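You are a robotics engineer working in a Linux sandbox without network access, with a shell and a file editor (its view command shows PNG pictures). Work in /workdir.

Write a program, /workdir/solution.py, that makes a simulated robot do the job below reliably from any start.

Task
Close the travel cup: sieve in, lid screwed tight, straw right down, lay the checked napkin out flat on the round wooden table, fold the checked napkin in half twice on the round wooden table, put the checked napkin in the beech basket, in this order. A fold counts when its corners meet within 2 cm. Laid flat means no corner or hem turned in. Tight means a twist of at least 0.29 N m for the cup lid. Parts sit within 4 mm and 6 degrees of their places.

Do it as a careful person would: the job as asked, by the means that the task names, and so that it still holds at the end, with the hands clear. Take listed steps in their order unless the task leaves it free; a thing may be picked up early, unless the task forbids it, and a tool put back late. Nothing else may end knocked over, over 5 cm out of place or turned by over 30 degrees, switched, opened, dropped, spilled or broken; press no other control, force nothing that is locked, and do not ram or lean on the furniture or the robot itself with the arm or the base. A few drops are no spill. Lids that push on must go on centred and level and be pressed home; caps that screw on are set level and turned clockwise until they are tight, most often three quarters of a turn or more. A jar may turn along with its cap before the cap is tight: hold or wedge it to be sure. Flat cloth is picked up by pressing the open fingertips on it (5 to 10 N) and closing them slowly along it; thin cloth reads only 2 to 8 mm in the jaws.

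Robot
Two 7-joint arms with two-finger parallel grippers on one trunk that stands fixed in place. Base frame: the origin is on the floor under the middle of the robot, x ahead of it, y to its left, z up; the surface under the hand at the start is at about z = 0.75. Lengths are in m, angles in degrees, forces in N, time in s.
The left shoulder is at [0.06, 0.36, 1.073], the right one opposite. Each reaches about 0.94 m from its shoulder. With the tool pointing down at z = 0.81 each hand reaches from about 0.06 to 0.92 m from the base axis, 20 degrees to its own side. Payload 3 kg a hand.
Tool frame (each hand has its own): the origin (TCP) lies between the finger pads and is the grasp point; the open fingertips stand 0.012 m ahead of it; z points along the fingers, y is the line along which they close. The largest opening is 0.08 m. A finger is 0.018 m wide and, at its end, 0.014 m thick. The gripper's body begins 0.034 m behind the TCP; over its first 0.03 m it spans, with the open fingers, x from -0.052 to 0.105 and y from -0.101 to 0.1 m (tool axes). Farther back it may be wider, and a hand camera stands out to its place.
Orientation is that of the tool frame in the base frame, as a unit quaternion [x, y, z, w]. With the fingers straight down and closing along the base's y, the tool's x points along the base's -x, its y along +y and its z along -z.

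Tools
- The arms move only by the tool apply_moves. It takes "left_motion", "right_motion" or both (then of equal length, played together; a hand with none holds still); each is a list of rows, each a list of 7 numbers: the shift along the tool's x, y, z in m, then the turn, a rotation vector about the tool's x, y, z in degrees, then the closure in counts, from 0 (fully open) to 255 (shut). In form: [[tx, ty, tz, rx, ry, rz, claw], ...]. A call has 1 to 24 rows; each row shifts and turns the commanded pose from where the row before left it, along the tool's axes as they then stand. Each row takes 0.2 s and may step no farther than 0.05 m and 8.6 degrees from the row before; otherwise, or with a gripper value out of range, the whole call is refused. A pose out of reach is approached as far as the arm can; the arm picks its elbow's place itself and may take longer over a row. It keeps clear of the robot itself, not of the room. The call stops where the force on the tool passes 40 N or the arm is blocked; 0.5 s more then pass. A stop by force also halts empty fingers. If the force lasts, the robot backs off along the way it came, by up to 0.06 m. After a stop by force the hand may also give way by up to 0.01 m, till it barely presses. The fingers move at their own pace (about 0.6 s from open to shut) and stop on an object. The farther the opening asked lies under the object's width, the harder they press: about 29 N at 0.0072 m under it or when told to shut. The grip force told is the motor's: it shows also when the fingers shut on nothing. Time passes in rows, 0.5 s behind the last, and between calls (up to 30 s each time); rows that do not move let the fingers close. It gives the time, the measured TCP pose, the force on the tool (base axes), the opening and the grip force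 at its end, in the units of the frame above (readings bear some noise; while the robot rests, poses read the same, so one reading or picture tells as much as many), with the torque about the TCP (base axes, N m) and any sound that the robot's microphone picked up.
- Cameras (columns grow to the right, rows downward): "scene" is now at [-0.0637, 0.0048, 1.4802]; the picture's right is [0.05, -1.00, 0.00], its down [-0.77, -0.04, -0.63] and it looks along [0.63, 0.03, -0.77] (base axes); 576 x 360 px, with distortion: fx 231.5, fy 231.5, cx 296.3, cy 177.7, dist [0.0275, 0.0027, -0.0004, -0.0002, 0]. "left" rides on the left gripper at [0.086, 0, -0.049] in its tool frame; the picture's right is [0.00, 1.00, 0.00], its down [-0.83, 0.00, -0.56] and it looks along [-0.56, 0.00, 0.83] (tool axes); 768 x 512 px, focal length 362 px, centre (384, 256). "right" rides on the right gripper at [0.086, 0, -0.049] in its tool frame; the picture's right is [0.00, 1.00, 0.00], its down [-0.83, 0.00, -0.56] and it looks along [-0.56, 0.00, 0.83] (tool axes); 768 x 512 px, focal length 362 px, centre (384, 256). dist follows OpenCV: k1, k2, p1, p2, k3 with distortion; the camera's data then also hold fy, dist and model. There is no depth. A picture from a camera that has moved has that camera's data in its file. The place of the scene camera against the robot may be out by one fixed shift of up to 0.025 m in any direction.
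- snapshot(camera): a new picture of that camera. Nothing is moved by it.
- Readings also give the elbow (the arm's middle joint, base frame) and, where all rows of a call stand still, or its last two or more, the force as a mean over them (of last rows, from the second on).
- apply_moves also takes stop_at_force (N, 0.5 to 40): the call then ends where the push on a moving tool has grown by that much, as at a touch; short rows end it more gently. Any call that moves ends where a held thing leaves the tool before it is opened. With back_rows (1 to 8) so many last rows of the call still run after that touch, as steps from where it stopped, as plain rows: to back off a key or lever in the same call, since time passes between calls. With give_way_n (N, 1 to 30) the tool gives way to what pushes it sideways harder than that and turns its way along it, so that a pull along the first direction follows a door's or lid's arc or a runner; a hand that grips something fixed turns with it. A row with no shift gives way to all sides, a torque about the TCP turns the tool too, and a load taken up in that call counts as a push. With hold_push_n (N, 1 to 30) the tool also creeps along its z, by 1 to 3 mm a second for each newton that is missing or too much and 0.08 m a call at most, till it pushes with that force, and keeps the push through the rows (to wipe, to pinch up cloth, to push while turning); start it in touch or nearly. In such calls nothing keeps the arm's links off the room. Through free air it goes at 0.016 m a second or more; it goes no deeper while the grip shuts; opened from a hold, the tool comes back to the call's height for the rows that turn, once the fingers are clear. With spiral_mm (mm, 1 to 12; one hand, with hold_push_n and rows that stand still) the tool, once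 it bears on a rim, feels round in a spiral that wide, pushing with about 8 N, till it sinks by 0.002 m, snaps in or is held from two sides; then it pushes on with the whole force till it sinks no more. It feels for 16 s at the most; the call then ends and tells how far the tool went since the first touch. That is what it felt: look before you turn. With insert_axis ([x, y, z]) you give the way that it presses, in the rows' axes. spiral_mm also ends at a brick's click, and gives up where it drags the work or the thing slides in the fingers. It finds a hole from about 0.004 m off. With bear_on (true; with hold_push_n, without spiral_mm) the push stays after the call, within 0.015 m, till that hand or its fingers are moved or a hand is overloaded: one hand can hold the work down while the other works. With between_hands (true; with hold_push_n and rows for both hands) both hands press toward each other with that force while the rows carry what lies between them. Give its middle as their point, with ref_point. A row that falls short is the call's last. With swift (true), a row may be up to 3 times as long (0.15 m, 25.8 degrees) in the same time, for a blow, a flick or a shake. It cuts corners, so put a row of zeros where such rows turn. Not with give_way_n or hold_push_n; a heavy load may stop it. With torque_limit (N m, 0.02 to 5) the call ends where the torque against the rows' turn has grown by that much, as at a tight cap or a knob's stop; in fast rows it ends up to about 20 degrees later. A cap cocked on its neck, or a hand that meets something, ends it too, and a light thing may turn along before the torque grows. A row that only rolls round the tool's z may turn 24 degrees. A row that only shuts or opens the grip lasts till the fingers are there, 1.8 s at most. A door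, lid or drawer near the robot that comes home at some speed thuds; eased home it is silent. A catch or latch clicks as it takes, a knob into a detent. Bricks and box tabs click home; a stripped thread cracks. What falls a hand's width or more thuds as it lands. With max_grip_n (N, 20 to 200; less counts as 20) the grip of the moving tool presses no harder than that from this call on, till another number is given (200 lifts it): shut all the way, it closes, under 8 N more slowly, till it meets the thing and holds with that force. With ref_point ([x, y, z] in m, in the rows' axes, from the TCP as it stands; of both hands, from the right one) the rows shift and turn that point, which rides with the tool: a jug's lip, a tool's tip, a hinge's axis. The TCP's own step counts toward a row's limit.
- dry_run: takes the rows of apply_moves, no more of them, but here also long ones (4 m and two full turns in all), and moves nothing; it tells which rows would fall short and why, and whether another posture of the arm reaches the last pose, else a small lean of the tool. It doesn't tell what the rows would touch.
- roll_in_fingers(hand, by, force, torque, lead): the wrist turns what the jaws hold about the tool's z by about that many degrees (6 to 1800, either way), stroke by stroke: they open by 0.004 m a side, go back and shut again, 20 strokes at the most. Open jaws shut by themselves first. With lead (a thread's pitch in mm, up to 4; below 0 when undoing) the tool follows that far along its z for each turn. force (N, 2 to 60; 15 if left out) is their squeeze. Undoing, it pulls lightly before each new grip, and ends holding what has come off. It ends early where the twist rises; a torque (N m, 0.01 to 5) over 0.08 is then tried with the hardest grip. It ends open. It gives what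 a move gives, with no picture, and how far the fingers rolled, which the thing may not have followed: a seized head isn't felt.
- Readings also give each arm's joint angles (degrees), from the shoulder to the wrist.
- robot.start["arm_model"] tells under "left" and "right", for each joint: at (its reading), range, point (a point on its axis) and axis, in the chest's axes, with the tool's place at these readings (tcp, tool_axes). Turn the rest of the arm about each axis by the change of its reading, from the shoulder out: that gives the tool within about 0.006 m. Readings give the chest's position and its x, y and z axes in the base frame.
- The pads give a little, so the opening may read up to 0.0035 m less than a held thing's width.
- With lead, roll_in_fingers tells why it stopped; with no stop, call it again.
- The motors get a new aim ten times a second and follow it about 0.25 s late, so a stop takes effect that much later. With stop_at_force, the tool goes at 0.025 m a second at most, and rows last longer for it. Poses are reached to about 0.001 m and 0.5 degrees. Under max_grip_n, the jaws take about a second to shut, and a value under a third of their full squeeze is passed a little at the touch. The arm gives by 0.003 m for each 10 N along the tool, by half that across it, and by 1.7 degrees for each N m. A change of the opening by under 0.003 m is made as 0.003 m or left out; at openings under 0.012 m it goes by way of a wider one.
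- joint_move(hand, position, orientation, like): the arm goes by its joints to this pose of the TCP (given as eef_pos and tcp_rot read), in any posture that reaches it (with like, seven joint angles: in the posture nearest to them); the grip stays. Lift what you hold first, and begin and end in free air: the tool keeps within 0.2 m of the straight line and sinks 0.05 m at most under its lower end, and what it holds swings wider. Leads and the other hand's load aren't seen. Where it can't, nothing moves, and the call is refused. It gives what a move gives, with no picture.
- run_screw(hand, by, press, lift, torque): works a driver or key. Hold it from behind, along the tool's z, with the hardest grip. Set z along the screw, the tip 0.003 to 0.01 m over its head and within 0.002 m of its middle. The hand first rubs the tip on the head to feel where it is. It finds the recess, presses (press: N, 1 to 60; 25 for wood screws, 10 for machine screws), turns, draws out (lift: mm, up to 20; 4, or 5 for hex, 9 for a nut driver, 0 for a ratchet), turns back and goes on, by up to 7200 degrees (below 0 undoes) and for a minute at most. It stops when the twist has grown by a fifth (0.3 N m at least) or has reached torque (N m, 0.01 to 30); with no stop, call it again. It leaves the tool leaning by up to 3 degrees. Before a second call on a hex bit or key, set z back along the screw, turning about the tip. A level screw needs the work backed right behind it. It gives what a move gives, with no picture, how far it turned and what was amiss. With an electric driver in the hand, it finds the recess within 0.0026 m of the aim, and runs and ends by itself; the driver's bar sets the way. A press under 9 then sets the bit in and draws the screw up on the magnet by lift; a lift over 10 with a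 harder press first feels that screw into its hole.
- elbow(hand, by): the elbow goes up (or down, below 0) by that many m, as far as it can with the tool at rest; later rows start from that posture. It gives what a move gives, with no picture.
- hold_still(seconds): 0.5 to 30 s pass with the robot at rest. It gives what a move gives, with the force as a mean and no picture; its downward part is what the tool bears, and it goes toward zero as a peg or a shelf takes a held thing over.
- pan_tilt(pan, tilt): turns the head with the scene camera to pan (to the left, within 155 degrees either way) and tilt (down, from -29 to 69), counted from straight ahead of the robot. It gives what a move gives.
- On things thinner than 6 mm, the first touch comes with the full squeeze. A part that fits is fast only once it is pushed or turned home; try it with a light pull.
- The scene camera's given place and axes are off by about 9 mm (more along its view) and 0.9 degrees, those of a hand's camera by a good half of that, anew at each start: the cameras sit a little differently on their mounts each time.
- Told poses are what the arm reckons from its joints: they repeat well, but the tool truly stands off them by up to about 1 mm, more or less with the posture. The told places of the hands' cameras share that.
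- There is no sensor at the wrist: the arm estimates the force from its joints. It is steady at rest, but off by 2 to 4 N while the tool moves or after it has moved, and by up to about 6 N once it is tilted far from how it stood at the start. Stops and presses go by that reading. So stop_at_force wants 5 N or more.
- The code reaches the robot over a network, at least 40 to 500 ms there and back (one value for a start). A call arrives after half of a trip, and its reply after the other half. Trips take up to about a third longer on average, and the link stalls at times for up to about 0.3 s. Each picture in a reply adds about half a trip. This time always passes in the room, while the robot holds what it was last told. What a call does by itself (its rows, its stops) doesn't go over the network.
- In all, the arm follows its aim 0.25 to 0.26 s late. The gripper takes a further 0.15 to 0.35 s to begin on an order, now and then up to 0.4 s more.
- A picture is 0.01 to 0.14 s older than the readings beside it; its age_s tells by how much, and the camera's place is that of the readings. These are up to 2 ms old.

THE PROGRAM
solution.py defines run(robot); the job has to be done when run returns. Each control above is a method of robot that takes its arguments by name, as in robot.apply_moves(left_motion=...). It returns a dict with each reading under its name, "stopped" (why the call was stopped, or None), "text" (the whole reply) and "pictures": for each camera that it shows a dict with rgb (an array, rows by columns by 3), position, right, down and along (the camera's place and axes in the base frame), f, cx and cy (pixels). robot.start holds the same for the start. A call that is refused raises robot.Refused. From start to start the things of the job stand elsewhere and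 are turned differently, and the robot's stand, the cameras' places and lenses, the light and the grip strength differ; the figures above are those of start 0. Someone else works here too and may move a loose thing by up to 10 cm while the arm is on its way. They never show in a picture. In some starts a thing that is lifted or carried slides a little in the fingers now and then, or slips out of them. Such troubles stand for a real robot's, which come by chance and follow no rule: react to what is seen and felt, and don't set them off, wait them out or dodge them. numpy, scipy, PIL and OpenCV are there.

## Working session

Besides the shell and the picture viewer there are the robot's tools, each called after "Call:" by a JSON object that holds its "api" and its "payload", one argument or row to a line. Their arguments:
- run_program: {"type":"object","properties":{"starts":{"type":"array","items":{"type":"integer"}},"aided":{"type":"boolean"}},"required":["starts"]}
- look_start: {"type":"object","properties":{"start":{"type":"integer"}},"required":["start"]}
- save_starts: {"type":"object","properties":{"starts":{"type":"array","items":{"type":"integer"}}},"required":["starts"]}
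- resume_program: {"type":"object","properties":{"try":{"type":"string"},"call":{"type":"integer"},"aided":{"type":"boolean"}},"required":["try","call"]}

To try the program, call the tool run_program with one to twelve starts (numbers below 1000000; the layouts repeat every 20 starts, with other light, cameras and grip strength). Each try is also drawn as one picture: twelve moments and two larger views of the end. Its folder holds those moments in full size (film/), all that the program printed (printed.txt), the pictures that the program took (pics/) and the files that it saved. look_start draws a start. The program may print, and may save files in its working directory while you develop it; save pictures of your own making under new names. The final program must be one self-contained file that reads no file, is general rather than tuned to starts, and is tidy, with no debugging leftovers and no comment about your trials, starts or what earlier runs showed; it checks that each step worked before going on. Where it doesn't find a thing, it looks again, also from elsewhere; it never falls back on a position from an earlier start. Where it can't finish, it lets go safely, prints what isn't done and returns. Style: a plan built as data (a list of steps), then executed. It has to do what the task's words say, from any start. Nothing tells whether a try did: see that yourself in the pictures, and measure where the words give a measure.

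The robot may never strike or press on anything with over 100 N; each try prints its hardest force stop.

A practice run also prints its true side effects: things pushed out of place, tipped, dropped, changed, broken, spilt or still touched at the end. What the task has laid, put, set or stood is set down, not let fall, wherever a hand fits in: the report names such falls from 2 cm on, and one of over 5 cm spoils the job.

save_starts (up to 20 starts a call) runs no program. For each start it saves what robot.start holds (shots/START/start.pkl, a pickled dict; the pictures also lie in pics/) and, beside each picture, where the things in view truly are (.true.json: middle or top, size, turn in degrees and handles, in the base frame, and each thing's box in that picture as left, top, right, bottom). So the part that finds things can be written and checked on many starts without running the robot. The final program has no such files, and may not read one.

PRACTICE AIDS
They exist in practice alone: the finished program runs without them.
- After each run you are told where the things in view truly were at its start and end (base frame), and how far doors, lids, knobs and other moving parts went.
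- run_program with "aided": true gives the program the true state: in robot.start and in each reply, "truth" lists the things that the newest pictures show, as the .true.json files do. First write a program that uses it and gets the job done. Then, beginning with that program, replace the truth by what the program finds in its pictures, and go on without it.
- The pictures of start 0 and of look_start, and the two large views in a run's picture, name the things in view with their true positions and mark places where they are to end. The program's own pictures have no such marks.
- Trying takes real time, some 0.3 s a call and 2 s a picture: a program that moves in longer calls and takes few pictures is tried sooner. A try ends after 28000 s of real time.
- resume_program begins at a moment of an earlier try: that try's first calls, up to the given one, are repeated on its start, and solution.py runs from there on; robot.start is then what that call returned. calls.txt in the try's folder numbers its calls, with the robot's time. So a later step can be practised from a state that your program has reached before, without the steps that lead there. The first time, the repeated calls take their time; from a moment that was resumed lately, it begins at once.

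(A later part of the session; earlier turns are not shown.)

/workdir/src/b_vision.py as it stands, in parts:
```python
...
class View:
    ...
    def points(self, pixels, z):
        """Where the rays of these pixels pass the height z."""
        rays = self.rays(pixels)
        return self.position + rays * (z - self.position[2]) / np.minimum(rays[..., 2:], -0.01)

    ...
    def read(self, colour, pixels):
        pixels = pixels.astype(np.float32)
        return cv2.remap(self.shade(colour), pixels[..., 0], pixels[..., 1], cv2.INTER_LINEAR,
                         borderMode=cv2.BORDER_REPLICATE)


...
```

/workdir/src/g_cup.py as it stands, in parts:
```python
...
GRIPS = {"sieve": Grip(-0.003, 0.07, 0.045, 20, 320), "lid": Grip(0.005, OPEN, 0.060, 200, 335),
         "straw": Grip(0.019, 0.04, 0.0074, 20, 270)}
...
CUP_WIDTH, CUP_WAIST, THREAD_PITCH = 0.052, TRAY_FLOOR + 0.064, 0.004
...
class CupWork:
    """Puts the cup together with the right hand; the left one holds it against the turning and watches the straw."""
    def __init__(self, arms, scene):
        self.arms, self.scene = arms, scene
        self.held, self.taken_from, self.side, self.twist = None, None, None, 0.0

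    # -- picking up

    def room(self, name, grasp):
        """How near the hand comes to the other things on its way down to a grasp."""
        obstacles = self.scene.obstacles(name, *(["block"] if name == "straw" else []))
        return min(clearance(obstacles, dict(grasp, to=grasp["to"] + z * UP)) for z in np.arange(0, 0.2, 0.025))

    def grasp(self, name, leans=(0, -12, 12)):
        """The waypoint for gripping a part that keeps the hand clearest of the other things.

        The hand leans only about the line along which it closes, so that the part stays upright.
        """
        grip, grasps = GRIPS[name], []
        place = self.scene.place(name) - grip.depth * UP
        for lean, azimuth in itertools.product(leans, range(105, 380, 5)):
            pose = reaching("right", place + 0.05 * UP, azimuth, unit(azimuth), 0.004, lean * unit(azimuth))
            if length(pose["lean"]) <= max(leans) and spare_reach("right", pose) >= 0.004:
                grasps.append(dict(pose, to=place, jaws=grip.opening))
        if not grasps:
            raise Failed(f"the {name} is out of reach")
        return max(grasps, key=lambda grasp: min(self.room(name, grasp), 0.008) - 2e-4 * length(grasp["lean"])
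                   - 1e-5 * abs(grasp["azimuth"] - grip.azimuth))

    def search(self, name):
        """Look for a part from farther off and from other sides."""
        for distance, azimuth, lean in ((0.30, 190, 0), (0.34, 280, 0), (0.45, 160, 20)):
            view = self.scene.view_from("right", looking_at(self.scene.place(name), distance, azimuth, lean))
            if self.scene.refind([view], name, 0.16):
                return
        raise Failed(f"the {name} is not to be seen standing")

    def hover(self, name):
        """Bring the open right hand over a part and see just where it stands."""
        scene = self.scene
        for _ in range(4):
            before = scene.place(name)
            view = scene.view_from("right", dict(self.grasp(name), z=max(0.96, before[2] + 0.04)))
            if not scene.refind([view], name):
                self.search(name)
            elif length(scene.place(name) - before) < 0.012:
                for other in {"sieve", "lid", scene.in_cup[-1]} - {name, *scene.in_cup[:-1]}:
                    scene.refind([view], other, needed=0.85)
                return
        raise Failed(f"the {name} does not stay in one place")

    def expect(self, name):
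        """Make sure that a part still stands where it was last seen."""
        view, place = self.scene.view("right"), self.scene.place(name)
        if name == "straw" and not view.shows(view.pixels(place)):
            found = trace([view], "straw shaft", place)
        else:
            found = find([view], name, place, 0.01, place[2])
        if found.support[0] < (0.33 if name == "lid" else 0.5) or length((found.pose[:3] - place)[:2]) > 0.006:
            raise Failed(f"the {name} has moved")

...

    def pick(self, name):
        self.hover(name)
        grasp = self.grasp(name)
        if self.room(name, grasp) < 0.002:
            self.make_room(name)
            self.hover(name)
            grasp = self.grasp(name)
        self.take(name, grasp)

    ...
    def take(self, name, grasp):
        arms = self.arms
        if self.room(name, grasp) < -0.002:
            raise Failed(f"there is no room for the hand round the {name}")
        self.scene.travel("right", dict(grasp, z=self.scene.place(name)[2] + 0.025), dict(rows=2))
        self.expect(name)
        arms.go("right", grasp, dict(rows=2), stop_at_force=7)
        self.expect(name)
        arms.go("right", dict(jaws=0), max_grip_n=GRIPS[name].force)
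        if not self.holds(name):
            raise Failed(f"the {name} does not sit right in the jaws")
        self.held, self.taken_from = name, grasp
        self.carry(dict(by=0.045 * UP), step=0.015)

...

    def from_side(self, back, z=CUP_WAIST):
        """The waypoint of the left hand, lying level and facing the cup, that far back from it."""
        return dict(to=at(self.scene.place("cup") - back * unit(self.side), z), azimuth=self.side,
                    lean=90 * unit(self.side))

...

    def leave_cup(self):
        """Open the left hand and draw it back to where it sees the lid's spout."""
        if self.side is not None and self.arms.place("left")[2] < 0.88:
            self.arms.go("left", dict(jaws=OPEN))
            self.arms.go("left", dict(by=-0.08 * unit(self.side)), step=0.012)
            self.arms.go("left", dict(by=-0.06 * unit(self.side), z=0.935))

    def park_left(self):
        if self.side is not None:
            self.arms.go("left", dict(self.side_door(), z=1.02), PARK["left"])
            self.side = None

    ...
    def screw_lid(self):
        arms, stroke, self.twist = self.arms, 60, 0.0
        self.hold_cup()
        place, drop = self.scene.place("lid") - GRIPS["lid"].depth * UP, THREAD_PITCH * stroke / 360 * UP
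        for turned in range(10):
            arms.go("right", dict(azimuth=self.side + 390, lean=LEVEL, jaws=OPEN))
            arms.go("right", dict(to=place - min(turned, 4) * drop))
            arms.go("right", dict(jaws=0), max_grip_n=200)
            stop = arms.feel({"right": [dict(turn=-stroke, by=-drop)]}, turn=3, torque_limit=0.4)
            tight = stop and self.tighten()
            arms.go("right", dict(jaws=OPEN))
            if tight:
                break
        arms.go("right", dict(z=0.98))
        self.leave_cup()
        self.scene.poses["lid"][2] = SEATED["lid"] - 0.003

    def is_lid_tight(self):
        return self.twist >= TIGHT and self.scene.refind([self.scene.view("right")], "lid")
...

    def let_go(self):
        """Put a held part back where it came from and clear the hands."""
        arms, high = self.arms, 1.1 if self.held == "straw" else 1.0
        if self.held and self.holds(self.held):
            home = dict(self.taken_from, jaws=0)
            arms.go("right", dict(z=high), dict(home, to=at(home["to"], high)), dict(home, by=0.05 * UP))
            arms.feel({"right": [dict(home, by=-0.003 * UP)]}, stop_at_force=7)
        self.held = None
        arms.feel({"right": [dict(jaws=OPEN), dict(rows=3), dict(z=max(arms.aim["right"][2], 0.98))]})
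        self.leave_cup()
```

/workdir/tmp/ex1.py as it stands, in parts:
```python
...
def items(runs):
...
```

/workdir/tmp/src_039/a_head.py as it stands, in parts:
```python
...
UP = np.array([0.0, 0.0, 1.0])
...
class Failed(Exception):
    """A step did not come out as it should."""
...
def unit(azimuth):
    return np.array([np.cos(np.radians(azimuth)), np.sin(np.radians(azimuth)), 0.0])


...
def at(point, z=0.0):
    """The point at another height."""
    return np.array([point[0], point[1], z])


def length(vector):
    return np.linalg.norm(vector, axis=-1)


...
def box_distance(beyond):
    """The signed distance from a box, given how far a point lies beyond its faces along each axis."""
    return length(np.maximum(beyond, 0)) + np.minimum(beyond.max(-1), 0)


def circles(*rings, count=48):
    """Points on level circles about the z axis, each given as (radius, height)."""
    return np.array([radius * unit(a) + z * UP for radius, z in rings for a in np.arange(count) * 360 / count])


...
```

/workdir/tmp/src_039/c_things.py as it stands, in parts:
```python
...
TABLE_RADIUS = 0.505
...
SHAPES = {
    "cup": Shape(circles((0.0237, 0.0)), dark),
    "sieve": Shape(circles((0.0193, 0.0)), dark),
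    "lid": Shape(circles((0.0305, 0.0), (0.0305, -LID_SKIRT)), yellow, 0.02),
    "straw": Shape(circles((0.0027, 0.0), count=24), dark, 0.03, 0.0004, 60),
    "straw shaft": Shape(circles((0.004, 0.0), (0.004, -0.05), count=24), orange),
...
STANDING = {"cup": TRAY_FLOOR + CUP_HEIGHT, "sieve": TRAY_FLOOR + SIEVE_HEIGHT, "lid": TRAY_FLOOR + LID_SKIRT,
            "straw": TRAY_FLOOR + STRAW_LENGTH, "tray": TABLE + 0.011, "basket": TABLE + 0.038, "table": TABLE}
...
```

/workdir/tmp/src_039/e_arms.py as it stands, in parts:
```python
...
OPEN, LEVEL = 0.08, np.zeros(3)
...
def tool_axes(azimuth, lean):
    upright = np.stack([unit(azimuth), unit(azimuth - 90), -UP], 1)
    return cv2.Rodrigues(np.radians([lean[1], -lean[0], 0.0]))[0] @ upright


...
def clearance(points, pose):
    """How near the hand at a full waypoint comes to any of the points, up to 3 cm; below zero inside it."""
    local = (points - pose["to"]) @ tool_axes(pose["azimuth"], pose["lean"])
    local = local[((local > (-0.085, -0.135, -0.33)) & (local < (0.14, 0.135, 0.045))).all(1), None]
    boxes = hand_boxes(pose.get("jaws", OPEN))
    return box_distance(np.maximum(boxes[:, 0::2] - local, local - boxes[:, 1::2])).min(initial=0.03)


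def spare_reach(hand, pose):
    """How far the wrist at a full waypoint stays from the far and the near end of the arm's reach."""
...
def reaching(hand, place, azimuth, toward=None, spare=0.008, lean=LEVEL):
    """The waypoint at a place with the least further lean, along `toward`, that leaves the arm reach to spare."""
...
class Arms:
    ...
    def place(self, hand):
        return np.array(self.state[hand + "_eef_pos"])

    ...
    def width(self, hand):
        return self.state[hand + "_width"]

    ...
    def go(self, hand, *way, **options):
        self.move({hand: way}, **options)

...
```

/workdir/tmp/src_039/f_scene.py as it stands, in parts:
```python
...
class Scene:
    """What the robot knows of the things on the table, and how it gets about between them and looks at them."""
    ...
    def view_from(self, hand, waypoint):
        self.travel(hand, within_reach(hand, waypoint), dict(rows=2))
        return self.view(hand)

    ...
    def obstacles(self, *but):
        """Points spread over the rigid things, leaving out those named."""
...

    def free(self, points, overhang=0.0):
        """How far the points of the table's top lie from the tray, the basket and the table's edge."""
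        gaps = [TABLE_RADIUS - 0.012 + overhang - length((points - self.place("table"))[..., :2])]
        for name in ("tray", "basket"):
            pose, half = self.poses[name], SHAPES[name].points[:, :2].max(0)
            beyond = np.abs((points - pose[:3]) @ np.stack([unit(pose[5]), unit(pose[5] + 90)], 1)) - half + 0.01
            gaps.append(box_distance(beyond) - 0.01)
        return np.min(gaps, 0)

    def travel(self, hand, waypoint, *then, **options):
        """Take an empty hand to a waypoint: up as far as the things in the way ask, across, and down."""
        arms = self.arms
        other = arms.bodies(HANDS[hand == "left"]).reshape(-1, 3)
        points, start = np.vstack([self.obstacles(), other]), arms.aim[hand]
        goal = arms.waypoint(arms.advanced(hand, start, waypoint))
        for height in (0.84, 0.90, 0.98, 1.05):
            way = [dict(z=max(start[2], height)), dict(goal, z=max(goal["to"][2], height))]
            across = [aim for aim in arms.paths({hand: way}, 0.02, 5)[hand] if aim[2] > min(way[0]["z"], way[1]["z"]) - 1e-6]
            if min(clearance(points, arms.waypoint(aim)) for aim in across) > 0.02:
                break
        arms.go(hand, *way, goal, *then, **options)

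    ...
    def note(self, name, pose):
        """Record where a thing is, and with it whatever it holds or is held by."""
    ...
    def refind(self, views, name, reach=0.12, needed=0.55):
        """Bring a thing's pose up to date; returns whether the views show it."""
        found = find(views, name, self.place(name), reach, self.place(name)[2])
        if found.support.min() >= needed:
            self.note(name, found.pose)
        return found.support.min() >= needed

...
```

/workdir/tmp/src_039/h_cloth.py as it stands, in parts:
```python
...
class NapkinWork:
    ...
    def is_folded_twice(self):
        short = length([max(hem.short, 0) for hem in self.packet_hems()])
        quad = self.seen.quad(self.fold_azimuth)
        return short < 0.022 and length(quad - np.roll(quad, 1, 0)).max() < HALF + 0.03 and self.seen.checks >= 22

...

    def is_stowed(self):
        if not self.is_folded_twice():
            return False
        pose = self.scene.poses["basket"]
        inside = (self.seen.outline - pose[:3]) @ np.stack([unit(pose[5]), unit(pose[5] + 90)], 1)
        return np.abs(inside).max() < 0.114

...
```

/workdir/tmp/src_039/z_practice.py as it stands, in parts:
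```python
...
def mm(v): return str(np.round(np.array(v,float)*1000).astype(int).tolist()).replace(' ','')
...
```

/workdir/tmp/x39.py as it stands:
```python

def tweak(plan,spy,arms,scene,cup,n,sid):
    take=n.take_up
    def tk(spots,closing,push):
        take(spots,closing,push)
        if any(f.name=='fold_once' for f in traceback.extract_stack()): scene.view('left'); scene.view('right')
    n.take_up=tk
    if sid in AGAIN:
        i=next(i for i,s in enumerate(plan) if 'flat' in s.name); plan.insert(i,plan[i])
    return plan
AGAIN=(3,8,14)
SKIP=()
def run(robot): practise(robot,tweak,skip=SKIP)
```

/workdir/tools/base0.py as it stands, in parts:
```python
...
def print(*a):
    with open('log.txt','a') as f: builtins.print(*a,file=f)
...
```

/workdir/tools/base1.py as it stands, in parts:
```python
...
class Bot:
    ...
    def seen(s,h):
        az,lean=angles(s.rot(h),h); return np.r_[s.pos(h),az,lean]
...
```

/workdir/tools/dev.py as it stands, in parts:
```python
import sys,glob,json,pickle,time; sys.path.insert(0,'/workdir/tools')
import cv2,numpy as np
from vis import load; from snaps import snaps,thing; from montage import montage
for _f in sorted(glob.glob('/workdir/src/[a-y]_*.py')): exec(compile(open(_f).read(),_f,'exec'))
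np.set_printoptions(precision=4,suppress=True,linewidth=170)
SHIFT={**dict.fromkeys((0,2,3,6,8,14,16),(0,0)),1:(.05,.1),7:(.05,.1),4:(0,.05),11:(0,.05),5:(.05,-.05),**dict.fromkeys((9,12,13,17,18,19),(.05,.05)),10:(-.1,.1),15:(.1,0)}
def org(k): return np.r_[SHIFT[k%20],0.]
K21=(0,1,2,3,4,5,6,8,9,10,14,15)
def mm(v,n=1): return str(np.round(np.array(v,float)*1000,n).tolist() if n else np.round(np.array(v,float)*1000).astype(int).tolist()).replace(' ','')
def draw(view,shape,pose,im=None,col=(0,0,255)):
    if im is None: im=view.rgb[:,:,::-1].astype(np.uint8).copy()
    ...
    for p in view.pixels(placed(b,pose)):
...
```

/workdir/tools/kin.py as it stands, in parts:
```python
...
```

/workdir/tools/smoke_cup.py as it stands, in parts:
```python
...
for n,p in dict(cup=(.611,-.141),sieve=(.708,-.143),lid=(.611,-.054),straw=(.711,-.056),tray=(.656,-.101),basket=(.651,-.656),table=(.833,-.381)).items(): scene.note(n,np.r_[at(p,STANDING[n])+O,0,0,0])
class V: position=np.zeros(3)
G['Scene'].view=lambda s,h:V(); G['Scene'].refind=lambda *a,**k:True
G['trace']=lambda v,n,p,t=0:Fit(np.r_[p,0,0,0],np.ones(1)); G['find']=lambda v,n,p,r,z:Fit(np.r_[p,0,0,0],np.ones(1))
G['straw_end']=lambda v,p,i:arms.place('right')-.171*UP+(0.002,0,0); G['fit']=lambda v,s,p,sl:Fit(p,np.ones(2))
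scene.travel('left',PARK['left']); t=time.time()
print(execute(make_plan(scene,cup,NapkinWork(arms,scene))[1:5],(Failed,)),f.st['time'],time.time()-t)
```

```bash
cd /workdir; python3 - <<'E'
p='tools/smoke_cup.py'; s=open(p).read()
s=s.replace("class V: position=np.zeros(3)","""class V:
    position=np.zeros(3); shades={}
    shows=pixels=shade=lambda s,*a:True
if os.environ.get('LID'): scene.note('lid',np.r_[at(eval(os.environ['LID']),STANDING['lid'])+O,0,0,0])
gr=CupWork.grasp
def g2(s,name,*a):
    t=time.time(); g=gr(s,name,*a); print('grasp',name,g['azimuth'],np.round(g['lean'][:2]),round(s.room(name,g),4),mm(g['to']-O),round(time.time()-t,1)); return g
CupWork.grasp=g2""")
open(p,'w').write(s)
E
for k in 1 15 10; do python3 tools/smoke_cup.py $k | grep -v 'left ik' | uniq | tail -12; done; LID='(.660,-.071)' python3 tools/smoke_cup.py 8 | grep -v 'left ik'
```

```text
grasp sieve 320 [ 0. -0.] 0.0136 [708,-143,796] 0.5
grasp sieve 320 [ 0. -0.] 0.0136 [708,-143,796] 0.4
grasp lid 310 [ 0. -0.] 0.0051 [611,-54,779] 0.6
grasp lid 335 [ 0. -0.] 0.0091 [611,-141,891] 0.3
grasp straw 250 [2. 5.] 0.03 [711,-56,925] 0.3
[] 128.3 3.4256324768066406
grasp sieve 320 [ 0. -0.] 0.0136 [708,-143,796] 0.5
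grasp lid 310 [ 0. -0.] 0.0051 [611,-54,779] 0.6
grasp lid 335 [ 0. -0.] 0.0091 [611,-141,891] 0.3
grasp straw 235 [3. 4.] 0.03 [711,-56,925] 0.3
[] 128.7 3.5245327949523926
grasp sieve 320 [ 0. -0.] 0.0136 [708,-143,796] 0.4
grasp lid 310 [ 0. -0.] 0.0051 [611,-54,779] 0.6
grasp lid 335 [ 0. -0.] 0.0091 [611,-141,891] 0.3
grasp straw 270 [-0. -0.] 0.03 [711,-56,925] 0.2
grasp straw 270 [-0. -0.] 0.03 [711,-56,925] 0.3
[] 127.7 3.231811761856079
grasp sieve 320 [ 0. -0.] 0.0136 [708,-143,796] 0.4
grasp sieve 320 [ 0. -0.] 0.0136 [708,-143,796] 0.4
grasp lid 200 [-0. -0.] -0.0037 [660,-71,779] 0.6
grasp lid 200 [-0. -0.] -0.0037 [660,-71,779] 0.6
grasp lid 200 [-0. -0.] -0.0037 [660,-71,779] 2.8
Could not set the lid on: there is no room for the hand round the lid
grasp lid 200 [-0. -0.] -0.0037 [660,-71,779] 0.6
grasp lid 200 [-0. -0.] -0.0037 [660,-71,779] 0.6
grasp lid 200 [-0. -0.] -0.0037 [660,-71,779] 2.8
Could not set the lid on: there is no room for the hand round the lid
grasp lid 200 [-0. -0.] -0.0037 [660,-71,779] 0.6
grasp lid 200 [-0. -0.] -0.0037 [660,-71,779] 0.6
grasp lid 200 [-0. -0.] -0.0037 [660,-71,779] 2.8
Could not set the lid on: there is no room for the hand round the lid
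grasp lid 200 [-0. -0.] -0.0037 [660,-71,779] 0.6
grasp lid 200 [-0. -0.] -0.0037 [660,-71,779] 0.6
grasp lid 200 [-0. -0.] -0.0037 [660,-71,779] 2.8
Could not set the lid on: there is no room for the hand round the lid
grasp lid 200 [-0. -0.] -0.0037 [660,-71,779] 0.6
grasp lid 200 [-0. -0.] -0.0037 [660,-71,779] 0.6
grasp lid 200 [-0. -0.] -0.0037 [660,-71,779] 2.8
Could not set the lid on: there is no room for the hand round the lid
grasp lid 200 [-0. -0.] -0.0037 [660,-71,779] 0.6
grasp lid 200 [-0. -0.] -0.0037 [660,-71,779] 0.6
grasp lid 200 [-0. -0.] -0.0037 [660,-71,779] 2.7
Could not set the lid on: there is no room for the hand round the lid
['set the lid on', 'screw the lid tight', 'put the straw right down'] 41.5 25.617312908172607
```

```bash
cd /workdir; cat tmp/dist.py; python3 tmp/dist.py 2>&1 | tail -30
```

```text
import sys,glob,re,json; sys.path.insert(0,'/workdir/tools')
import numpy as np
n=0; tot=0
for d in sorted(glob.glob('/workdir/runs/*_start*')):
    try: S=[json.loads(l) for l in open(d+'/snaps.jsonl')]
    except Exception: continue
    last={}; any_=False
    for s in S:
        for x in s.get('truth',[]):
            nm=x['name'].split()[-1]
            if nm not in('lid','sieve','straw','cup','basket','tray') or 'centre' not in x: continue
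            c=np.array(x['centre']); key=x['name']+x.get('what','')
            if key in last and abs(c[2]-last[key][0][2])<.002 and np.linalg.norm(c-last[key][0])>.017 and not(nm in('lid','sieve') and c[2]>.8) and not(nm=='straw' and c[2]>.9): print(d[14:],s.get('call'),s['tag'][:25],nm,np.round(1000*(c-last[key][0]))[:2],'prev call',last[key][1])
            last[key]=(c,s.get('call'))
030_start9 None basket basket [12. 13.] prev call None
032_start0 32 expect<pick<seat sieve [-5. 29.] prev call 30
032_start9 32 expect<pick<seat sieve [-15.  39.] prev call 30
035_start2 123 look<packet<is_folded_twi cup [21.  6.] prev call 110
039_start15 32 expect<pick<seat sieve [-34.  53.] prev call 30
039_start6 32 expect<pick<seat sieve [-31.  33.] prev call 30
039_start8 40 hover<pick<seat sieve [ -1. -22.] prev call 34
039_start8 59 expect<pick<seat lid [ 49. -17.] prev call 57
```

```bash
cd /workdir; cat > tmp/roommap.py <<'E'
exec(open('/workdir/tools/dev.py').read())
class A: pass
def mk():
    scene=Scene(A())
    for n,p in dict(cup=(.611,-.141),sieve=(.708,-.143),lid=(.611,-.054),straw=(.711,-.056),tray=(.656,-.101),basket=(.651,-.656),table=(.833,-.381)).items(): scene.note(n,np.r_[at(p,STANDING[n]),0,0,0])
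    return scene
def best(scene,name,leans,opening,depth,axial):
    ob=scene.obstacles(name); ob=ob[length((ob-scene.place(name))[:,:2])<.25]; place=scene.place(name)-depth*UP; b=(-1,)
    for lean in leans:
        for az in range(90,395,6):
            pose=dict(to=place,azimuth=az,lean=lean*unit(az),jaws=opening); d=-tool_axes(az,pose['lean'])[:,2] if axial else UP
            r=clearance(ob,pose)
            if r<b[0]: continue
            r=min(clearance(ob,dict(pose,to=place+z*d)) for z in np.arange(0,.2,.025))
            if r>b[0]: b=(r,az,lean)
    return b
name=sys.argv[1]; R={'lid':.0305,'sieve':.027}[name]
for x in np.arange(.595,.72,.0125):
    row=f'{x*1000:.0f} '
    for y in np.arange(-.155,-.04,.0125):
        sc=mk()
        if name=='lid': sc.poses['sieve'][:3]=(.611,-.141,.889)
        p=np.array([x,y]); gaps=[length(p-(.611,-.141))-.029-R,length(p-(.711,-.056))-.018-R]+([length(p-(.611,-.054))-.0305-R] if name=='sieve' else [])
        if min(gaps)<.003: row+='     .     '; continue
        sc.poses[name][:2]=p; g=GRIPS[name]
        a=best(sc,name,(0,-12,12),g.opening,g.depth,0)[0]
        row+=f'{a*1000:3.0f}'
        if a<.003: row+=f"/{best(sc,name,(0,-12,12),g.width+.011,g.depth,0)[0]*1000:3.0f}/{best(sc,name,range(-24,51,8),g.width+.011,g.depth,1)[0]*1000:3.0f}"
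        else: row+=' '*8
    print(row,flush=True)
E
(python3 tmp/roommap.py lid > tmp/rm_l.txt &  python3 tmp/roommap.py sieve > tmp/rm_s.txt; wait); cat tmp/rm_l.txt; echo; cat tmp/rm_s.txt
```

```text
595      .          .          .          .          .          .      -4/ -4/  4  2/  2/  9  6          6        
607      .          .          .          .          .          .          .       3          7          6        
620      .          .          .          .          .          .          .       2/  2/ 10 13         11        
632      .          .          .          .          .          .      -4/ -4/  1 -1/ -1/  9  9         10        
645      .          .          .          .          .          .      -6/ -6/ -0  3/  3/  4  6          6        
657      .          .          .          .          .      -6/ -6/ -4 -2/ -2/ -2  3/  3/  3  5          6        
670      .          .          .      -8/ -8/ -3 -6/ -6/ -4 -2/ -2/ -2     .          .          .          .     
682   2/  2/  7 -0/ -0/  9 -1/ -1/  6 -1/ -1/  1 -0/ -0/ -0     .          .          .          .          .     
695   5          7          4          3          0/  0/  0     .          .          .          .          .     
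707   6          8         11          7             .          .          .          .          .          .     

595      .          .          .          .          .          .          .          .          .          .     
607      .          .          .          .          .          .          .          .          .          .     
620      .          .          .          .          .          .          .          .          .          .     
632      .          .          .          .          .          .          .          .          .          .     
645      .          .          .          .          .          .          .          .          .          .     
657      .          .          .          .          .          .          .          .          .          .     
670  -5/ -5/  1 -6/ -6/ -1 -4/ -4/ -0 -7/ -7/  0 -5/ -5/ -1 -2/ -2/ -2     .          .          .          .     
682   2/  2/  8  1/  1/  8 -0/ -0/  6 -1/ -1/  7 -0/ -0/ -0     .          .          .          .          .     
695  12         10          4          3          0/  0/  1     .          .          .          .          .     
707  21         22         14         11          2/  2/  4     .          .          .          .          .     
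```

```bash
cd /workdir; sed -e "s/        sc.poses\[name\]\[:2\]=p; g=GRIPS\[name\]/        sc.poses[name][:2]=p; g=GRIPS[name]; a0=best(sc,name,(0,-12,12),g.opening,g.depth,0)[0]; sc.poses['cup'][:2]=(.590,-.157); sc.poses['sieve'][:2]=p if name=='sieve' else (.590,-.157)/" -e "s/        row+=f'{a\*1000:3.0f}'/        row+=f'{a0*1000:3.0f}>{a*1000:3.0f}    '; continue/" tmp/roommap.py > tmp/roommap2.py; (python3 tmp/roommap2.py lid > tmp/rm_l.txt &  python3 tmp/roommap2.py sieve > tmp/rm_s.txt; wait); cat tmp/rm_l.txt; echo; tail -4 tmp/rm_s.txt; for k in 15 6; do grep -n -A14 'has moved' runs/039_start$k/log.txt | grep -v '^.*File\|^.*\^\^' | cut -c1-190 | head -8;  awk '/^#3[3-9] |^#4[0-6] /' runs/039_start$k/log.txt | cut -c1-200; done
```

```text
595      .          .          .          .          .          .      -4>  4      2>  7      6>  6      6>  6    
607      .          .          .          .          .          .          .       3> 11      7>  8      6>  7    
620      .          .          .          .          .          .          .       2>  9     13> 13     11> 11    
632      .          .          .          .          .          .      -4>  6     -1>  9      9> 13     10> 10    
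645      .          .          .          .          .          .      -6> 10      3>  8      6>  6      6>  7    
657      .          .          .          .          .      -6> 12     -2>  6      3>  8      5>  5      6>  6    
670      .          .          .      -8>  7     -6> 10     -2>  5         .          .          .          .     
682   2>  6     -0>  9     -1> 12     -1> 16     -0>  6         .          .          .          .          .     
695   5>  7      7> 12      4> 14      3> 10      0> 10         .          .          .          .          .     
707   6>  6      8>  8     11> 11      7>  8         .          .          .          .          .          .     

670  -5>  6     -6>  8     -4> 11     -7>  7     -5>  9     -2>  5         .          .          .          .     
682   2> 16      1> 12     -0> 12     -1> 15     -0>  7         .          .          .          .          .     
695  12> 22     10> 19      4> 16      3> 11      0> 10         .          .          .          .          .     
707  21> 23     22> 24     14> 20     11> 14      2>  6         .          .          .          .          .     
47:    raise Failed(f"the {name} has moved")
48:<run_path>.Failed: the sieve has moved
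49-
50:SAY Could not put the sieve in: the sieve has moved
51-#33 t77 let_go<_run_code<_run_module_as_main r[708,-143,979] F[0,2,0] T-0.03 w0.0799 g0 q[5,53,21,53,-18,76,-117] 
52-STEP put the sieve in 33
53-#34 t79 travel<hover<pick r[708,-144,959] F[1,0,0] T0.04 w0.0698 g0 q[5,54,21,55,-18,74,-117] 
54-#35 PIC right hover<pick<seat cup[611,-141,814] sieve[674,-90,773] straw[711,-56,849] lid[611,-54,774]
#33 t77 let_go<_run_code<_run_module_as_main r[708,-143,979] F[0,2,0] T-0.03 w0.0799 g0 q[5,53,21,53,-18,76,-117] 
#34 t79 travel<hover<pick r[708,-144,959] F[1,0,0] T0.04 w0.0698 g0 q[5,54,21,55,-18,74,-117] 
#35 PIC right hover<pick<seat cup[611,-141,814] sieve[674,-90,773] straw[711,-56,849] lid[611,-54,774]
#36 t84 travel<hover<pick r[675,-91,960] F[1,1,0] T0.01 w0.0698 g0 q[13,48,12,64,-10,69,-50] 
#37 PIC right hover<pick<seat cup[611,-141,814] sieve[674,-90,773] straw[711,-56,849] lid[611,-54,774]
#38 t87 travel<pick<seat r[676,-90,817] F[1,0,0] T-0.13 w0.0698 g0 q[14,59,11,66,-11,57,-49] 
#39 PIC right expect<pick<seat cup[611,-141,814] sieve[674,-90,773] straw[711,-56,849]t1 lid[611,-54,774]
#40 t90 pick<seat<_run_code r[676,-90,797] F[0,0,5] T0.06 w0.0702 g0 q[14,61,11,64,-11,56,-49] 
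#41 PIC right expect<pick<seat cup[611,-141,814] sieve[674,-90,773] straw[712,-56,849]t1 lid[611,-54,774]
#42 t92 pick<seat<_run_code r[675,-90,797] F[1,1,5] T0.03 w0.0446 g21 q[14,61,11,65,-11,56,-50] 
#43 t94 pick<seat<_run_code r[676,-91,841] F[0,1,-1] T0.05 w0.0446 g21 q[13,56,11,66,-11,58,-49] 
#44 t96 seat<_run_code<_run_module_as_main r[628,-83,999] F[1,0,1] T-0.16 w0.0446 g22 q[12,36,14,78,-9,67,-48] 
#45 PIC right seat<_run_code<_run_module_as_main cup[611,-141,814] sieve[628,-84,976] straw[712,-53,849]t3 lid[622,-57,774]
#46 t99 seat<_run_code<_run_module_as_main r[612,-141,928] F[1,1,1] T0.12 w0.0446 g21 q[8,33,13,93,-9,54,-51] 
47:    raise Failed(f"the {name} has moved")
48:<run_path>.Failed: the sieve has moved
49-
50:SAY Could not put the sieve in: the sieve has moved
51-#33 t72 let_go<_run_code<_run_module_as_main r[708,-145,981] F[0,-2,-1] T-0.03 w0.08 g0 q[-2,30,24,92,-14,60,-113] 
52-STEP put the sieve in 33
53-#34 t74 travel<hover<pick r[708,-142,960] F[0,-3,-2] T0.12 w0.07 g0 q[-1,32,24,93,-15,58,-113] 
54-#35 PIC right hover<pick<seat cup[611,-141,814] sieve[677,-110,773] straw[711,-56,849] lid[611,-54,774]
#33 t72 let_go<_run_code<_run_module_as_main r[708,-145,981] F[0,-2,-1] T-0.03 w0.08 g0 q[-2,30,24,92,-14,60,-113] 
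#34 t74 travel<hover<pick r[708,-142,960] F[0,-3,-2] T0.12 w0.07 g0 q[-1,32,24,93,-15,58,-113] 
#35 PIC right hover<pick<seat cup[611,-141,814] sieve[677,-110,773] straw[711,-56,849] lid[611,-54,774]
#36 t78 travel<hover<pick r[676,-109,959] F[0,-2,-2] T0.11 w0.07 g0 q[12,27,12,98,-7,55,-34] 
#37 PIC right hover<pick<seat cup[611,-141,814] sieve[677,-110,773] straw[711,-56,849] lid[611,-54,774]
#38 t81 travel<pick<seat r[677,-109,817] F[1,-1,-3] T0.09 w0.07 g0 q[13,40,10,100,-10,41,-32] 
#39 PIC right expect<pick<seat cup[611,-141,814] sieve[677,-110,773] straw[711,-56,849] lid[611,-54,774]
#40 t83 pick<seat<_run_code r[677,-110,796] F[1,-2,0] T0.1 w0.07 g0 q[13,43,10,99,-10,39,-32] 
#41 PIC right expect<pick<seat cup[611,-141,814] sieve[677,-110,773] straw[711,-56,849] lid[611,-54,774]
#42 t85 pick<seat<_run_code r[677,-110,796] F[1,-2,0] T0.12 w0.0452 g22 q[13,43,10,99,-10,39,-32] 
#43 t87 pick<seat<_run_code r[677,-109,841] F[0,-2,-2] T-0.03 w0.0452 g22 q[12,38,11,100,-10,43,-32] 
#44 t89 seat<_run_code<_run_module_as_main r[641,-89,999] F[0,-2,0] T0.04 w0.0452 g22 q[12,20,14,103,-6,58,-31] 
#45 PIC right seat<_run_code<_run_module_as_main cup[611,-141,814] sieve[641,-89,977] straw[711,-56,849] lid[611,-54,774]
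#46 t91 seat<_run_code<_run_module_as_main r[612,-139,926] F[-1,-2,-2] T0.05 w0.0452 g22 q[9,18,13,117,-6,45,-34] 
```

```bash
cd /workdir; python3 - <<'E'
p='src/f_scene.py'; s=open(p).read()
a=s.index('    def free(self, points'); b=s.index('    def travel(self')
s=s[:a]+'''    def outside(self, name, points):
        """How far the points lie outside the rim of the tray or the basket, seen from above; below zero inside it."""
        pose, half = self.poses[name], SHAPES[name].points[:, :2].max(0)
        beyond = np.abs((points - pose[:3]) @ np.stack([unit(pose[5]), unit(pose[5] + 90)], 1)) - half + 0.01
        return box_distance(beyond) - 0.01

    def free(self, points, overhang=0.0):
        """How far the points of the table's top lie from the tray, the basket and the table's edge."""
        edge = TABLE_RADIUS - 0.012 + overhang - length((points - self.place("table"))[..., :2])
        return np.min([edge, self.outside("tray", points), self.outside("basket", points)], 0)

'''+s[b:]
open(p,'w').write(s)

p='src/h_cloth.py'; s=open(p).read()
a=s.index('    def is_stowed(self):'); b=s.index('    def let_go(self):')
s=s[:a]+'''    def is_stowed(self):
        return self.is_folded_twice() and self.scene.outside("basket", self.seen.outline).max() < -0.002

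'''+s[b:]
open(p,'w').write(s)

p='src/g_cup.py'; s=open(p).read()
s=s.replace('''        self.held, self.taken_from, self.side, self.twist = None, None, None, 0.0
''','''        self.held, self.taken_from, self.side, self.twist = None, None, None, 0.0
        self.cup_shift = np.zeros(3)
''')
a=s.index('    def room(self, name, grasp):'); b=s.index('    def search(self, name):')
s=s[:a]+'''    def room(self, name, grasp):
        """How near the hand comes to the other things on its way down to a grasp."""
        obstacles = self.scene.obstacles(name, *(["block"] if name == "straw" else []))
        return min(clearance(obstacles, dict(grasp, to=grasp["to"] + z * UP)) for z in np.arange(0, 0.2, 0.025))

    def grasp(self, name):
        """The waypoint for gripping a part that keeps the hand clearest of the other things.

        The hand leans only about the line along which it closes, so that the part stays upright.
        """
        grip, grasps = GRIPS[name], []
        place = self.scene.place(name) - grip.depth * UP
        for lean, azimuth in itertools.product((0, -12, 12), range(105, 380, 5)):
            pose = reaching("right", place + 0.05 * UP, azimuth, unit(azimuth), 0.004, lean * unit(azimuth))
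            if length(pose["lean"]) < 30 and spare_reach("right", pose) >= 0.004:
                grasps.append(dict(pose, to=place, jaws=grip.opening))
        if not grasps:
            raise Failed(f"the {name} is out of reach")
        return max(grasps, key=lambda grasp: min(self.room(name, grasp), 0.008) - 2e-4 * length(grasp["lean"])
                   - 1e-5 * abs(grasp["azimuth"] - grip.azimuth))

'''+s[b:]
a=s.index('    def hover(self, name):'); b=s.index('    def expect(self, name):')
s=s[:a]+'''    def hover(self, name):
        """Bring the open right hand over a thing and see just where it stands."""
        scene = self.scene
        for _ in range(4):
            before = scene.place(name)
            over = dict(to=before, azimuth=335, lean=LEVEL, jaws=OPEN) if name in scene.in_cup else self.grasp(name)
            view = scene.view_from("right", dict(over, z=max(0.96, before[2] + 0.04)))
            if not scene.refind([view], name):
                self.search(name)
            elif length(scene.place(name) - before) < 0.012:
                for other in {"sieve", "lid", scene.in_cup[-1]} - {name, *scene.in_cup[:-1]}:
                    scene.refind([view], other, needed=0.85)
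                return
        raise Failed(f"the {name} does not stay in one place")

'''+s[b:]
a=s.index('    def pick(self, name):'); b=s.index('        self.scene.travel("right", dict(grasp, z=self.scene.place(name)[2] + 0.025)')
s=s[:a]+'''    def pick(self, name):
        arms = self.arms
        self.hover(name)
        if self.room(name, self.grasp(name)) < 0.002 and name != "straw":
            self.make_room()
            self.hover(name)
        grasp = self.grasp(name)
'''+s[b:]
a=s.index('    def from_side(self'); b=s.index('    def leave_cup(self):')
s=s[:a]+'''    def from_side(self, back, z):
        """The waypoint of the left hand, lying level and facing the cup, that far back from it."""
        return dict(to=at(self.scene.place("cup") - back * unit(self.side), z), azimuth=self.side,
                    lean=90 * unit(self.side))

    def side_door(self):
        """The waypoint by which the left hand gets into and out of lying level."""
        return dict(to=at(self.scene.place("cup") + (-0.14, 0.26, 0), 1.0), azimuth=60, lean=85 * unit(60), jaws=OPEN)

    def hold_cup(self, z):
        """Take the cup from the side with the left hand, while the right one watches it from above."""
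        arms, top = self.arms, self.scene.in_cup[-1]
        self.hover(top)
        obstacles, entering, room = self.scene.obstacles("tray", *self.scene.in_cup), self.side is None, {}
        for self.side in (-10, -25, -40, -55):
            room[self.side] = min(0.01, *(clearance(obstacles, self.from_side(back, z)) for back in (0, 0.04, 0.08)))
        self.side = max(room, key=room.get)
        arms.go("right", dict(to=at(self.scene.place(top), 0.96), azimuth=self.side + 360))
        arms.go("left", *[self.side_door()] * entering, self.from_side(0.15, 0.9))
        for back, options in ((0.11, {}), (0.06, {}), (0.0, dict(stop_at_force=7))):
            self.expect(top)
            arms.go("left", self.from_side(back, z), **options)
        self.expect(top)
        arms.go("left", dict(jaws=0), max_grip_n=200)
        if abs(arms.width("left") - CUP_WIDTH) > 0.004:
            raise Failed("the cup does not sit right in the jaws")
        self.scene.refind([self.scene.view("right")], top, 0.02)

    def shift_cup(self, shift):
        """Move the held cup to that far from its own place."""
        way, self.cup_shift = shift - self.cup_shift, shift
        self.arms.go("left", dict(by=0.003 * UP), dict(by=way), dict(by=-0.003 * UP), dict(rows=2), step=0.008)
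        self.scene.note("cup", self.scene.poses["cup"] + np.r_[way, 0, 0, 0])

    def make_room(self):
        """Move the cup on the tray, for a while, a little farther from the other things."""
        scene = self.scene
        self.hold_cup(CUP_WAIST + 0.012)
        shifts, others = circles((0.01, 0), (0.02, 0), (0.027, 0), (0.033, 0)), scene.obstacles("tray", *scene.in_cup)
        spots = scene.place("cup") - self.cup_shift + shifts
        gaps = length((others - spots[:, None])[..., :2]).min(1)
        self.shift_cup(shifts[np.argmax(gaps - 10 * np.maximum(scene.outside("tray", spots) + 0.034, 0))])
        self.leave_cup()
        self.park_left()

'''+s[b:]
s=s.replace('''        self.hold_cup()
        place, drop''','''        self.hold_cup(CUP_WAIST)
        place, drop''')
s=s.replace('''        arms.go("right", dict(z=0.98))
        self.leave_cup()
''','''        arms.go("right", dict(z=0.98))
        if self.cup_shift.any():
            self.shift_cup(np.zeros(3))
        self.leave_cup()
''')
open(p,'w').write(s)
E
sed -i "s/    position=np.zeros(3); shades={}/    position=np.zeros(3); shades={}/" tools/smoke_cup.py; tools/build.sh tmp/x39.py; LID='(.660,-.071)' python3 tools/smoke_cup.py 8 | grep -v 'left ik' | uniq; grep -n -i 'tray' runs/039_start8/snaps.jsonl | head -1 | python3 -c "
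import sys,json
l=sys.stdin.read(); s=json.loads(l[l.index('{'):]); print([x for x in s['truth'] if 'tray' in x['name'] or 'cup' in x['name']][:3])"
```

```text
1975 solution.py
grasp sieve 320 [ 0. -0.] 0.0136 [708,-143,796] 0.5
grasp lid 200 [-0. -0.] -0.0037 [660,-71,779] 0.7
grasp lid 200 [11.  4.] 0.0064 [660,-71,779] 0.6
grasp straw 270 [-0. -0.] 0.03 [711,-56,925] 0.3
[] 174.2 5.67778205871582
[{'name': 'travel cup', 'centre': [0.611, -0.141, 0.814], 'size': [0.054, 0.053, 0.12], 'yaw': -90.0, 'tilt': 0, 'foot_top_z': [0.754, 0.874]}, {'name': 'cup lid', 'centre': [0.611, -0.054, 0.774], 'size': [0.061, 0.061, 0.04], 'yaw': -90.0, 'tilt': 0, 'foot_top_z': [0.754, 0.794]}, {'name': 'cup tray', 'centre': [0.656, -0.101, 0.772], 'size': [0.18, 0.2, 0.044], 'yaw': -90.0, 'tilt': 0, 'foot_top_z': [0.75, 0.794]}]
```

```bash
cd /workdir; cat tmp/lat1.py; python3 tmp/lat1.py 2>&1 | tail -30; cat tmp/lat2.py; python3 tmp/lat2.py 2>&1 | tail -40
```

```text
exec(open('/workdir/tmp/chk1.py').read().split("def one(d)")[0])
for k in '1 2 3 4 5 6 8 9 14 15'.split():
    d=f'/workdir/runs/039_start{k}'; S=snaps(d); st=pickle.load(open(glob.glob(d+'/state_twice*')[0],'rb')); W=st['napkin']['white']
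    P=[s for s in S if s['tag'].startswith('see_far_corners<lay')]; fin=[s for s in S if 'packet' in s['tag']][0]; pre=[s for s in S if s['tag'].startswith('look<fold_twice')][-1]
    c=np.array(P[-1]['right_eef_pos']); az=heading(np.array(P[-1]['left_eef_pos'])-c)-90; f=unit(az); l=unit(az+90); F=lambda v:R([v@f,v@l])
    t0=T(pre); out=f'{k:>2} n{len(P)//2} pre C-B{F(t0[2]-t0[1])} A-D{F(t0[0]-t0[3])}'
    s=P[-1]; n,_=nap(d,s,.753); t=T(s); behind=at(c,.754)-.04*f-.011*l
    hem=-n.seam(behind,-f,l,not W['left'],1,-.101)
    p=behind-.016*f+.022*l; side=n.seam(p,l,-f,W['far'],1,-.026); 
    try: e=n.edge(p,-l); e=R((e-t[0])@l)
    except Failed: e=None
    out+=f" flap{1000*(hem-.04):.0f} pred{R(hem-(t[0]-behind)@f)} side{R((p-t[0])@l+side)} edge{e} hand{R((c-t[0])@l)} pin B{F(t[1]-t[0])}C{F(t[2]-t[0])}"
    t=T(fin); print((out+f" fin B{F(t[1]-t[0])}C{F(t[2]-t[0])}D{F(t[3]-t[0])} z{R(t[1:3,2]-.751)}").replace(', ',','))
 1 n2 pre C-B[-8,7] A-D[8,-7] flap54 pred-11 side-5 edge-3 hand15 pin B[-65,3]C[-66,8] fin B[-8,-1]C[-13,1]D[-7,5] z[4,5]
 2 n2 pre C-B[-6,4] A-D[5,-8] flap52 pred-1 side5 edge7 hand17 pin B[-55,8]C[-55,11] fin B[-5,-1]C[-7,0]D[-4,7] z[3,4]
 3 n2 pre C-B[-8,3] A-D[4,-7] flap51 pred-3 side2 edge7 hand18 pin B[-55,8]C[-55,10] fin B[-4,1]C[-8,0]D[-5,5] z[8,7]
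 4 n2 pre C-B[-5,2] A-D[10,-8] flap66 pred-2 side-24 edge-24 hand-1 pin B[-67,-13]C[-67,-9] fin B[1,-12]C[-2,-7]D[-7,7] z[1,2]
 5 n2 pre C-B[-3,6] A-D[2,-5] flap53 pred-9 side2 edge1 hand15 pin B[-62,12]C[-61,14] fin B[-8,-1]C[-11,3]D[-1,3] z[3,4]
 6 n1 pre C-B[-8,1] A-D[8,-4] flap66 pred-2 side-10 edge-10 hand8 pin B[-68,-6]C[-68,-3] fin B[0,-8]C[-1,-2]D[-5,6] z[1,2]
 8 n2 pre C-B[-17,3] A-D[12,9] flap57 pred-16 side-15 edge-11 hand2 pin B[-75,-8]C[-75,3] fin B[-6,-5]C[-20,-10]D[-2,4] z[8,1]
 9 n2 pre C-B[-10,3] A-D[8,-5] flap65 pred-9 side-11 edge-16 hand10 pin B[-73,1]C[-74,15] fin B[-6,4]C[-9,12]D[-5,8] z[8,7]
14 n2 pre C-B[1,-20] A-D[-1,-8] flap54 pred-2 side4 edge6 hand16 pin B[-74,28]C[-56,11] fin B[17,20]C[7,10]D[2,7] z[2,2]
15 n1 pre C-B[-10,3] A-D[10,-2] flap69 pred0 side-1 edge-3 hand5 pin B[-70,-9]C[-68,-4] fin B[-2,-14]C[-2,-10]D[-9,3] z[1,3]
exec(open('/workdir/tmp/chk1.py').read().split("def one(d)")[0])
for k in '1 2 3 4 5 6 8 9 14 15'.split():
    d=f'/workdir/runs/039_start{k}'; S=snaps(d); st=pickle.load(open(glob.glob(d+'/state_twice*')[0],'rb')); W=st['napkin']['white']
    P=[s for s in S if s['tag'].startswith('see_far_corners') and s['cam']=='right']; PL=[s for s in S if s['tag'].startswith('see_far_corners') and s['cam']=='left']; fin=[s for s in S if 'packet' in s['tag']][0]; pre=[s for s in S if s['tag'].startswith('look<fold_twice')][-1]
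    t0=T(pre); az0=heading(t0[0]+t0[3]-t0[1]-t0[2]); f=unit(az0); l=unit(az0+90); F=lambda v:R([v@f,v@l]); out=f'{k:>2} az{az0:.0f}'
    for s,sl in zip(P,PL):
        c=np.array(s['right_eef_pos']); az=heading(np.array(s['left_eef_pos'])-c)-90; t=T(s); n,_=nap(d,s,.753); tip=n.tip(t[0],unit(az0-45))
        out+=f" | skew{az-az0:.0f} A{F(t[0]-t0[0])} hand{F(c-t[0])} tip{None if tip is None else F(tip-t[0])}"
    t=T(fin); print((out+f" fin B{F(t[1]-t[0])}C{F(t[2]-t[0])}").replace(', ',','))
 1 az2 | skew1 A[-88,2] hand[-100,9] tip[-1,2] | skew3 A[-89,0] hand[-67,18] tipNone | skew3 A[-73,6] hand[-66,11] tipNone fin B[-8,-2]C[-13,1]
 2 az2 | skew0 A[-94,25] hand[-95,-12] tip[-1,0] | skew1 A[-101,22] hand[-60,16] tipNone | skew8 A[-89,29] hand[-56,9] tipNone fin B[-5,-2]C[-7,-1]
 3 az2 | skew0 A[-103,9] hand[-96,3] tip[0,1] | skew-1 A[-110,5] hand[-60,18] tipNone | skew4 A[-98,10] hand[-55,14] tipNone fin B[-4,1]C[-8,-1]
 4 az2 | skew0 A[-101,-13] hand[-92,24] tip[0,1] | skew-1 A[-95,-9] hand[-72,10] tipNone | skew-9 A[-95,-9] hand[-68,10] tipNone fin B[0,-12]C[-3,-7]
 5 az1 | skew-0 A[-160,19] hand[-101,-11] tip[-1,0] | skew3 A[-163,17] hand[-65,15] tipNone | skew8 A[-150,25] hand[-63,7] tipNone fin B[-8,-2]C[-11,1]
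 6 az3 | skew0 A[-101,-8] hand[-94,18] tip[0,1] | skew-6 A[-101,-9] hand[-67,15] tipNone fin B[-1,-8]C[-1,-2]
 8 az3 | skew5 A[-112,-18] hand[-83,23] tip[1,2] | skew-6 A[-109,-14] hand[-69,11] tipNone | skew-3 A[-89,-8] hand[-74,6] tipNone fin B[-6,-5]C[-20,-9]
 9 az2 | skew1 A[-112,-10] hand[-93,20] tip[1,2] | skew-6 A[-107,-14] hand[-71,20] tip[-4,-1] | skew-13 A[-103,-20] hand[-70,26] tip[-4,0] fin B[-5,5]C[-6,13]
14 az1 | skew-0 A[-98,4] hand[-98,6] tip[-1,1] | skew-4 A[-103,-3] hand[-63,18] tipNone | skew-1 A[-95,-1] hand[-55,16] tipNone fin B[17,20]C[7,10]
15 az1 | skew1 A[-173,-24] hand[-82,34] tip[-1,0] | skew-6 A[-172,-24] hand[-68,12] tipNone fin B[-3,-14]C[-3,-10]
```

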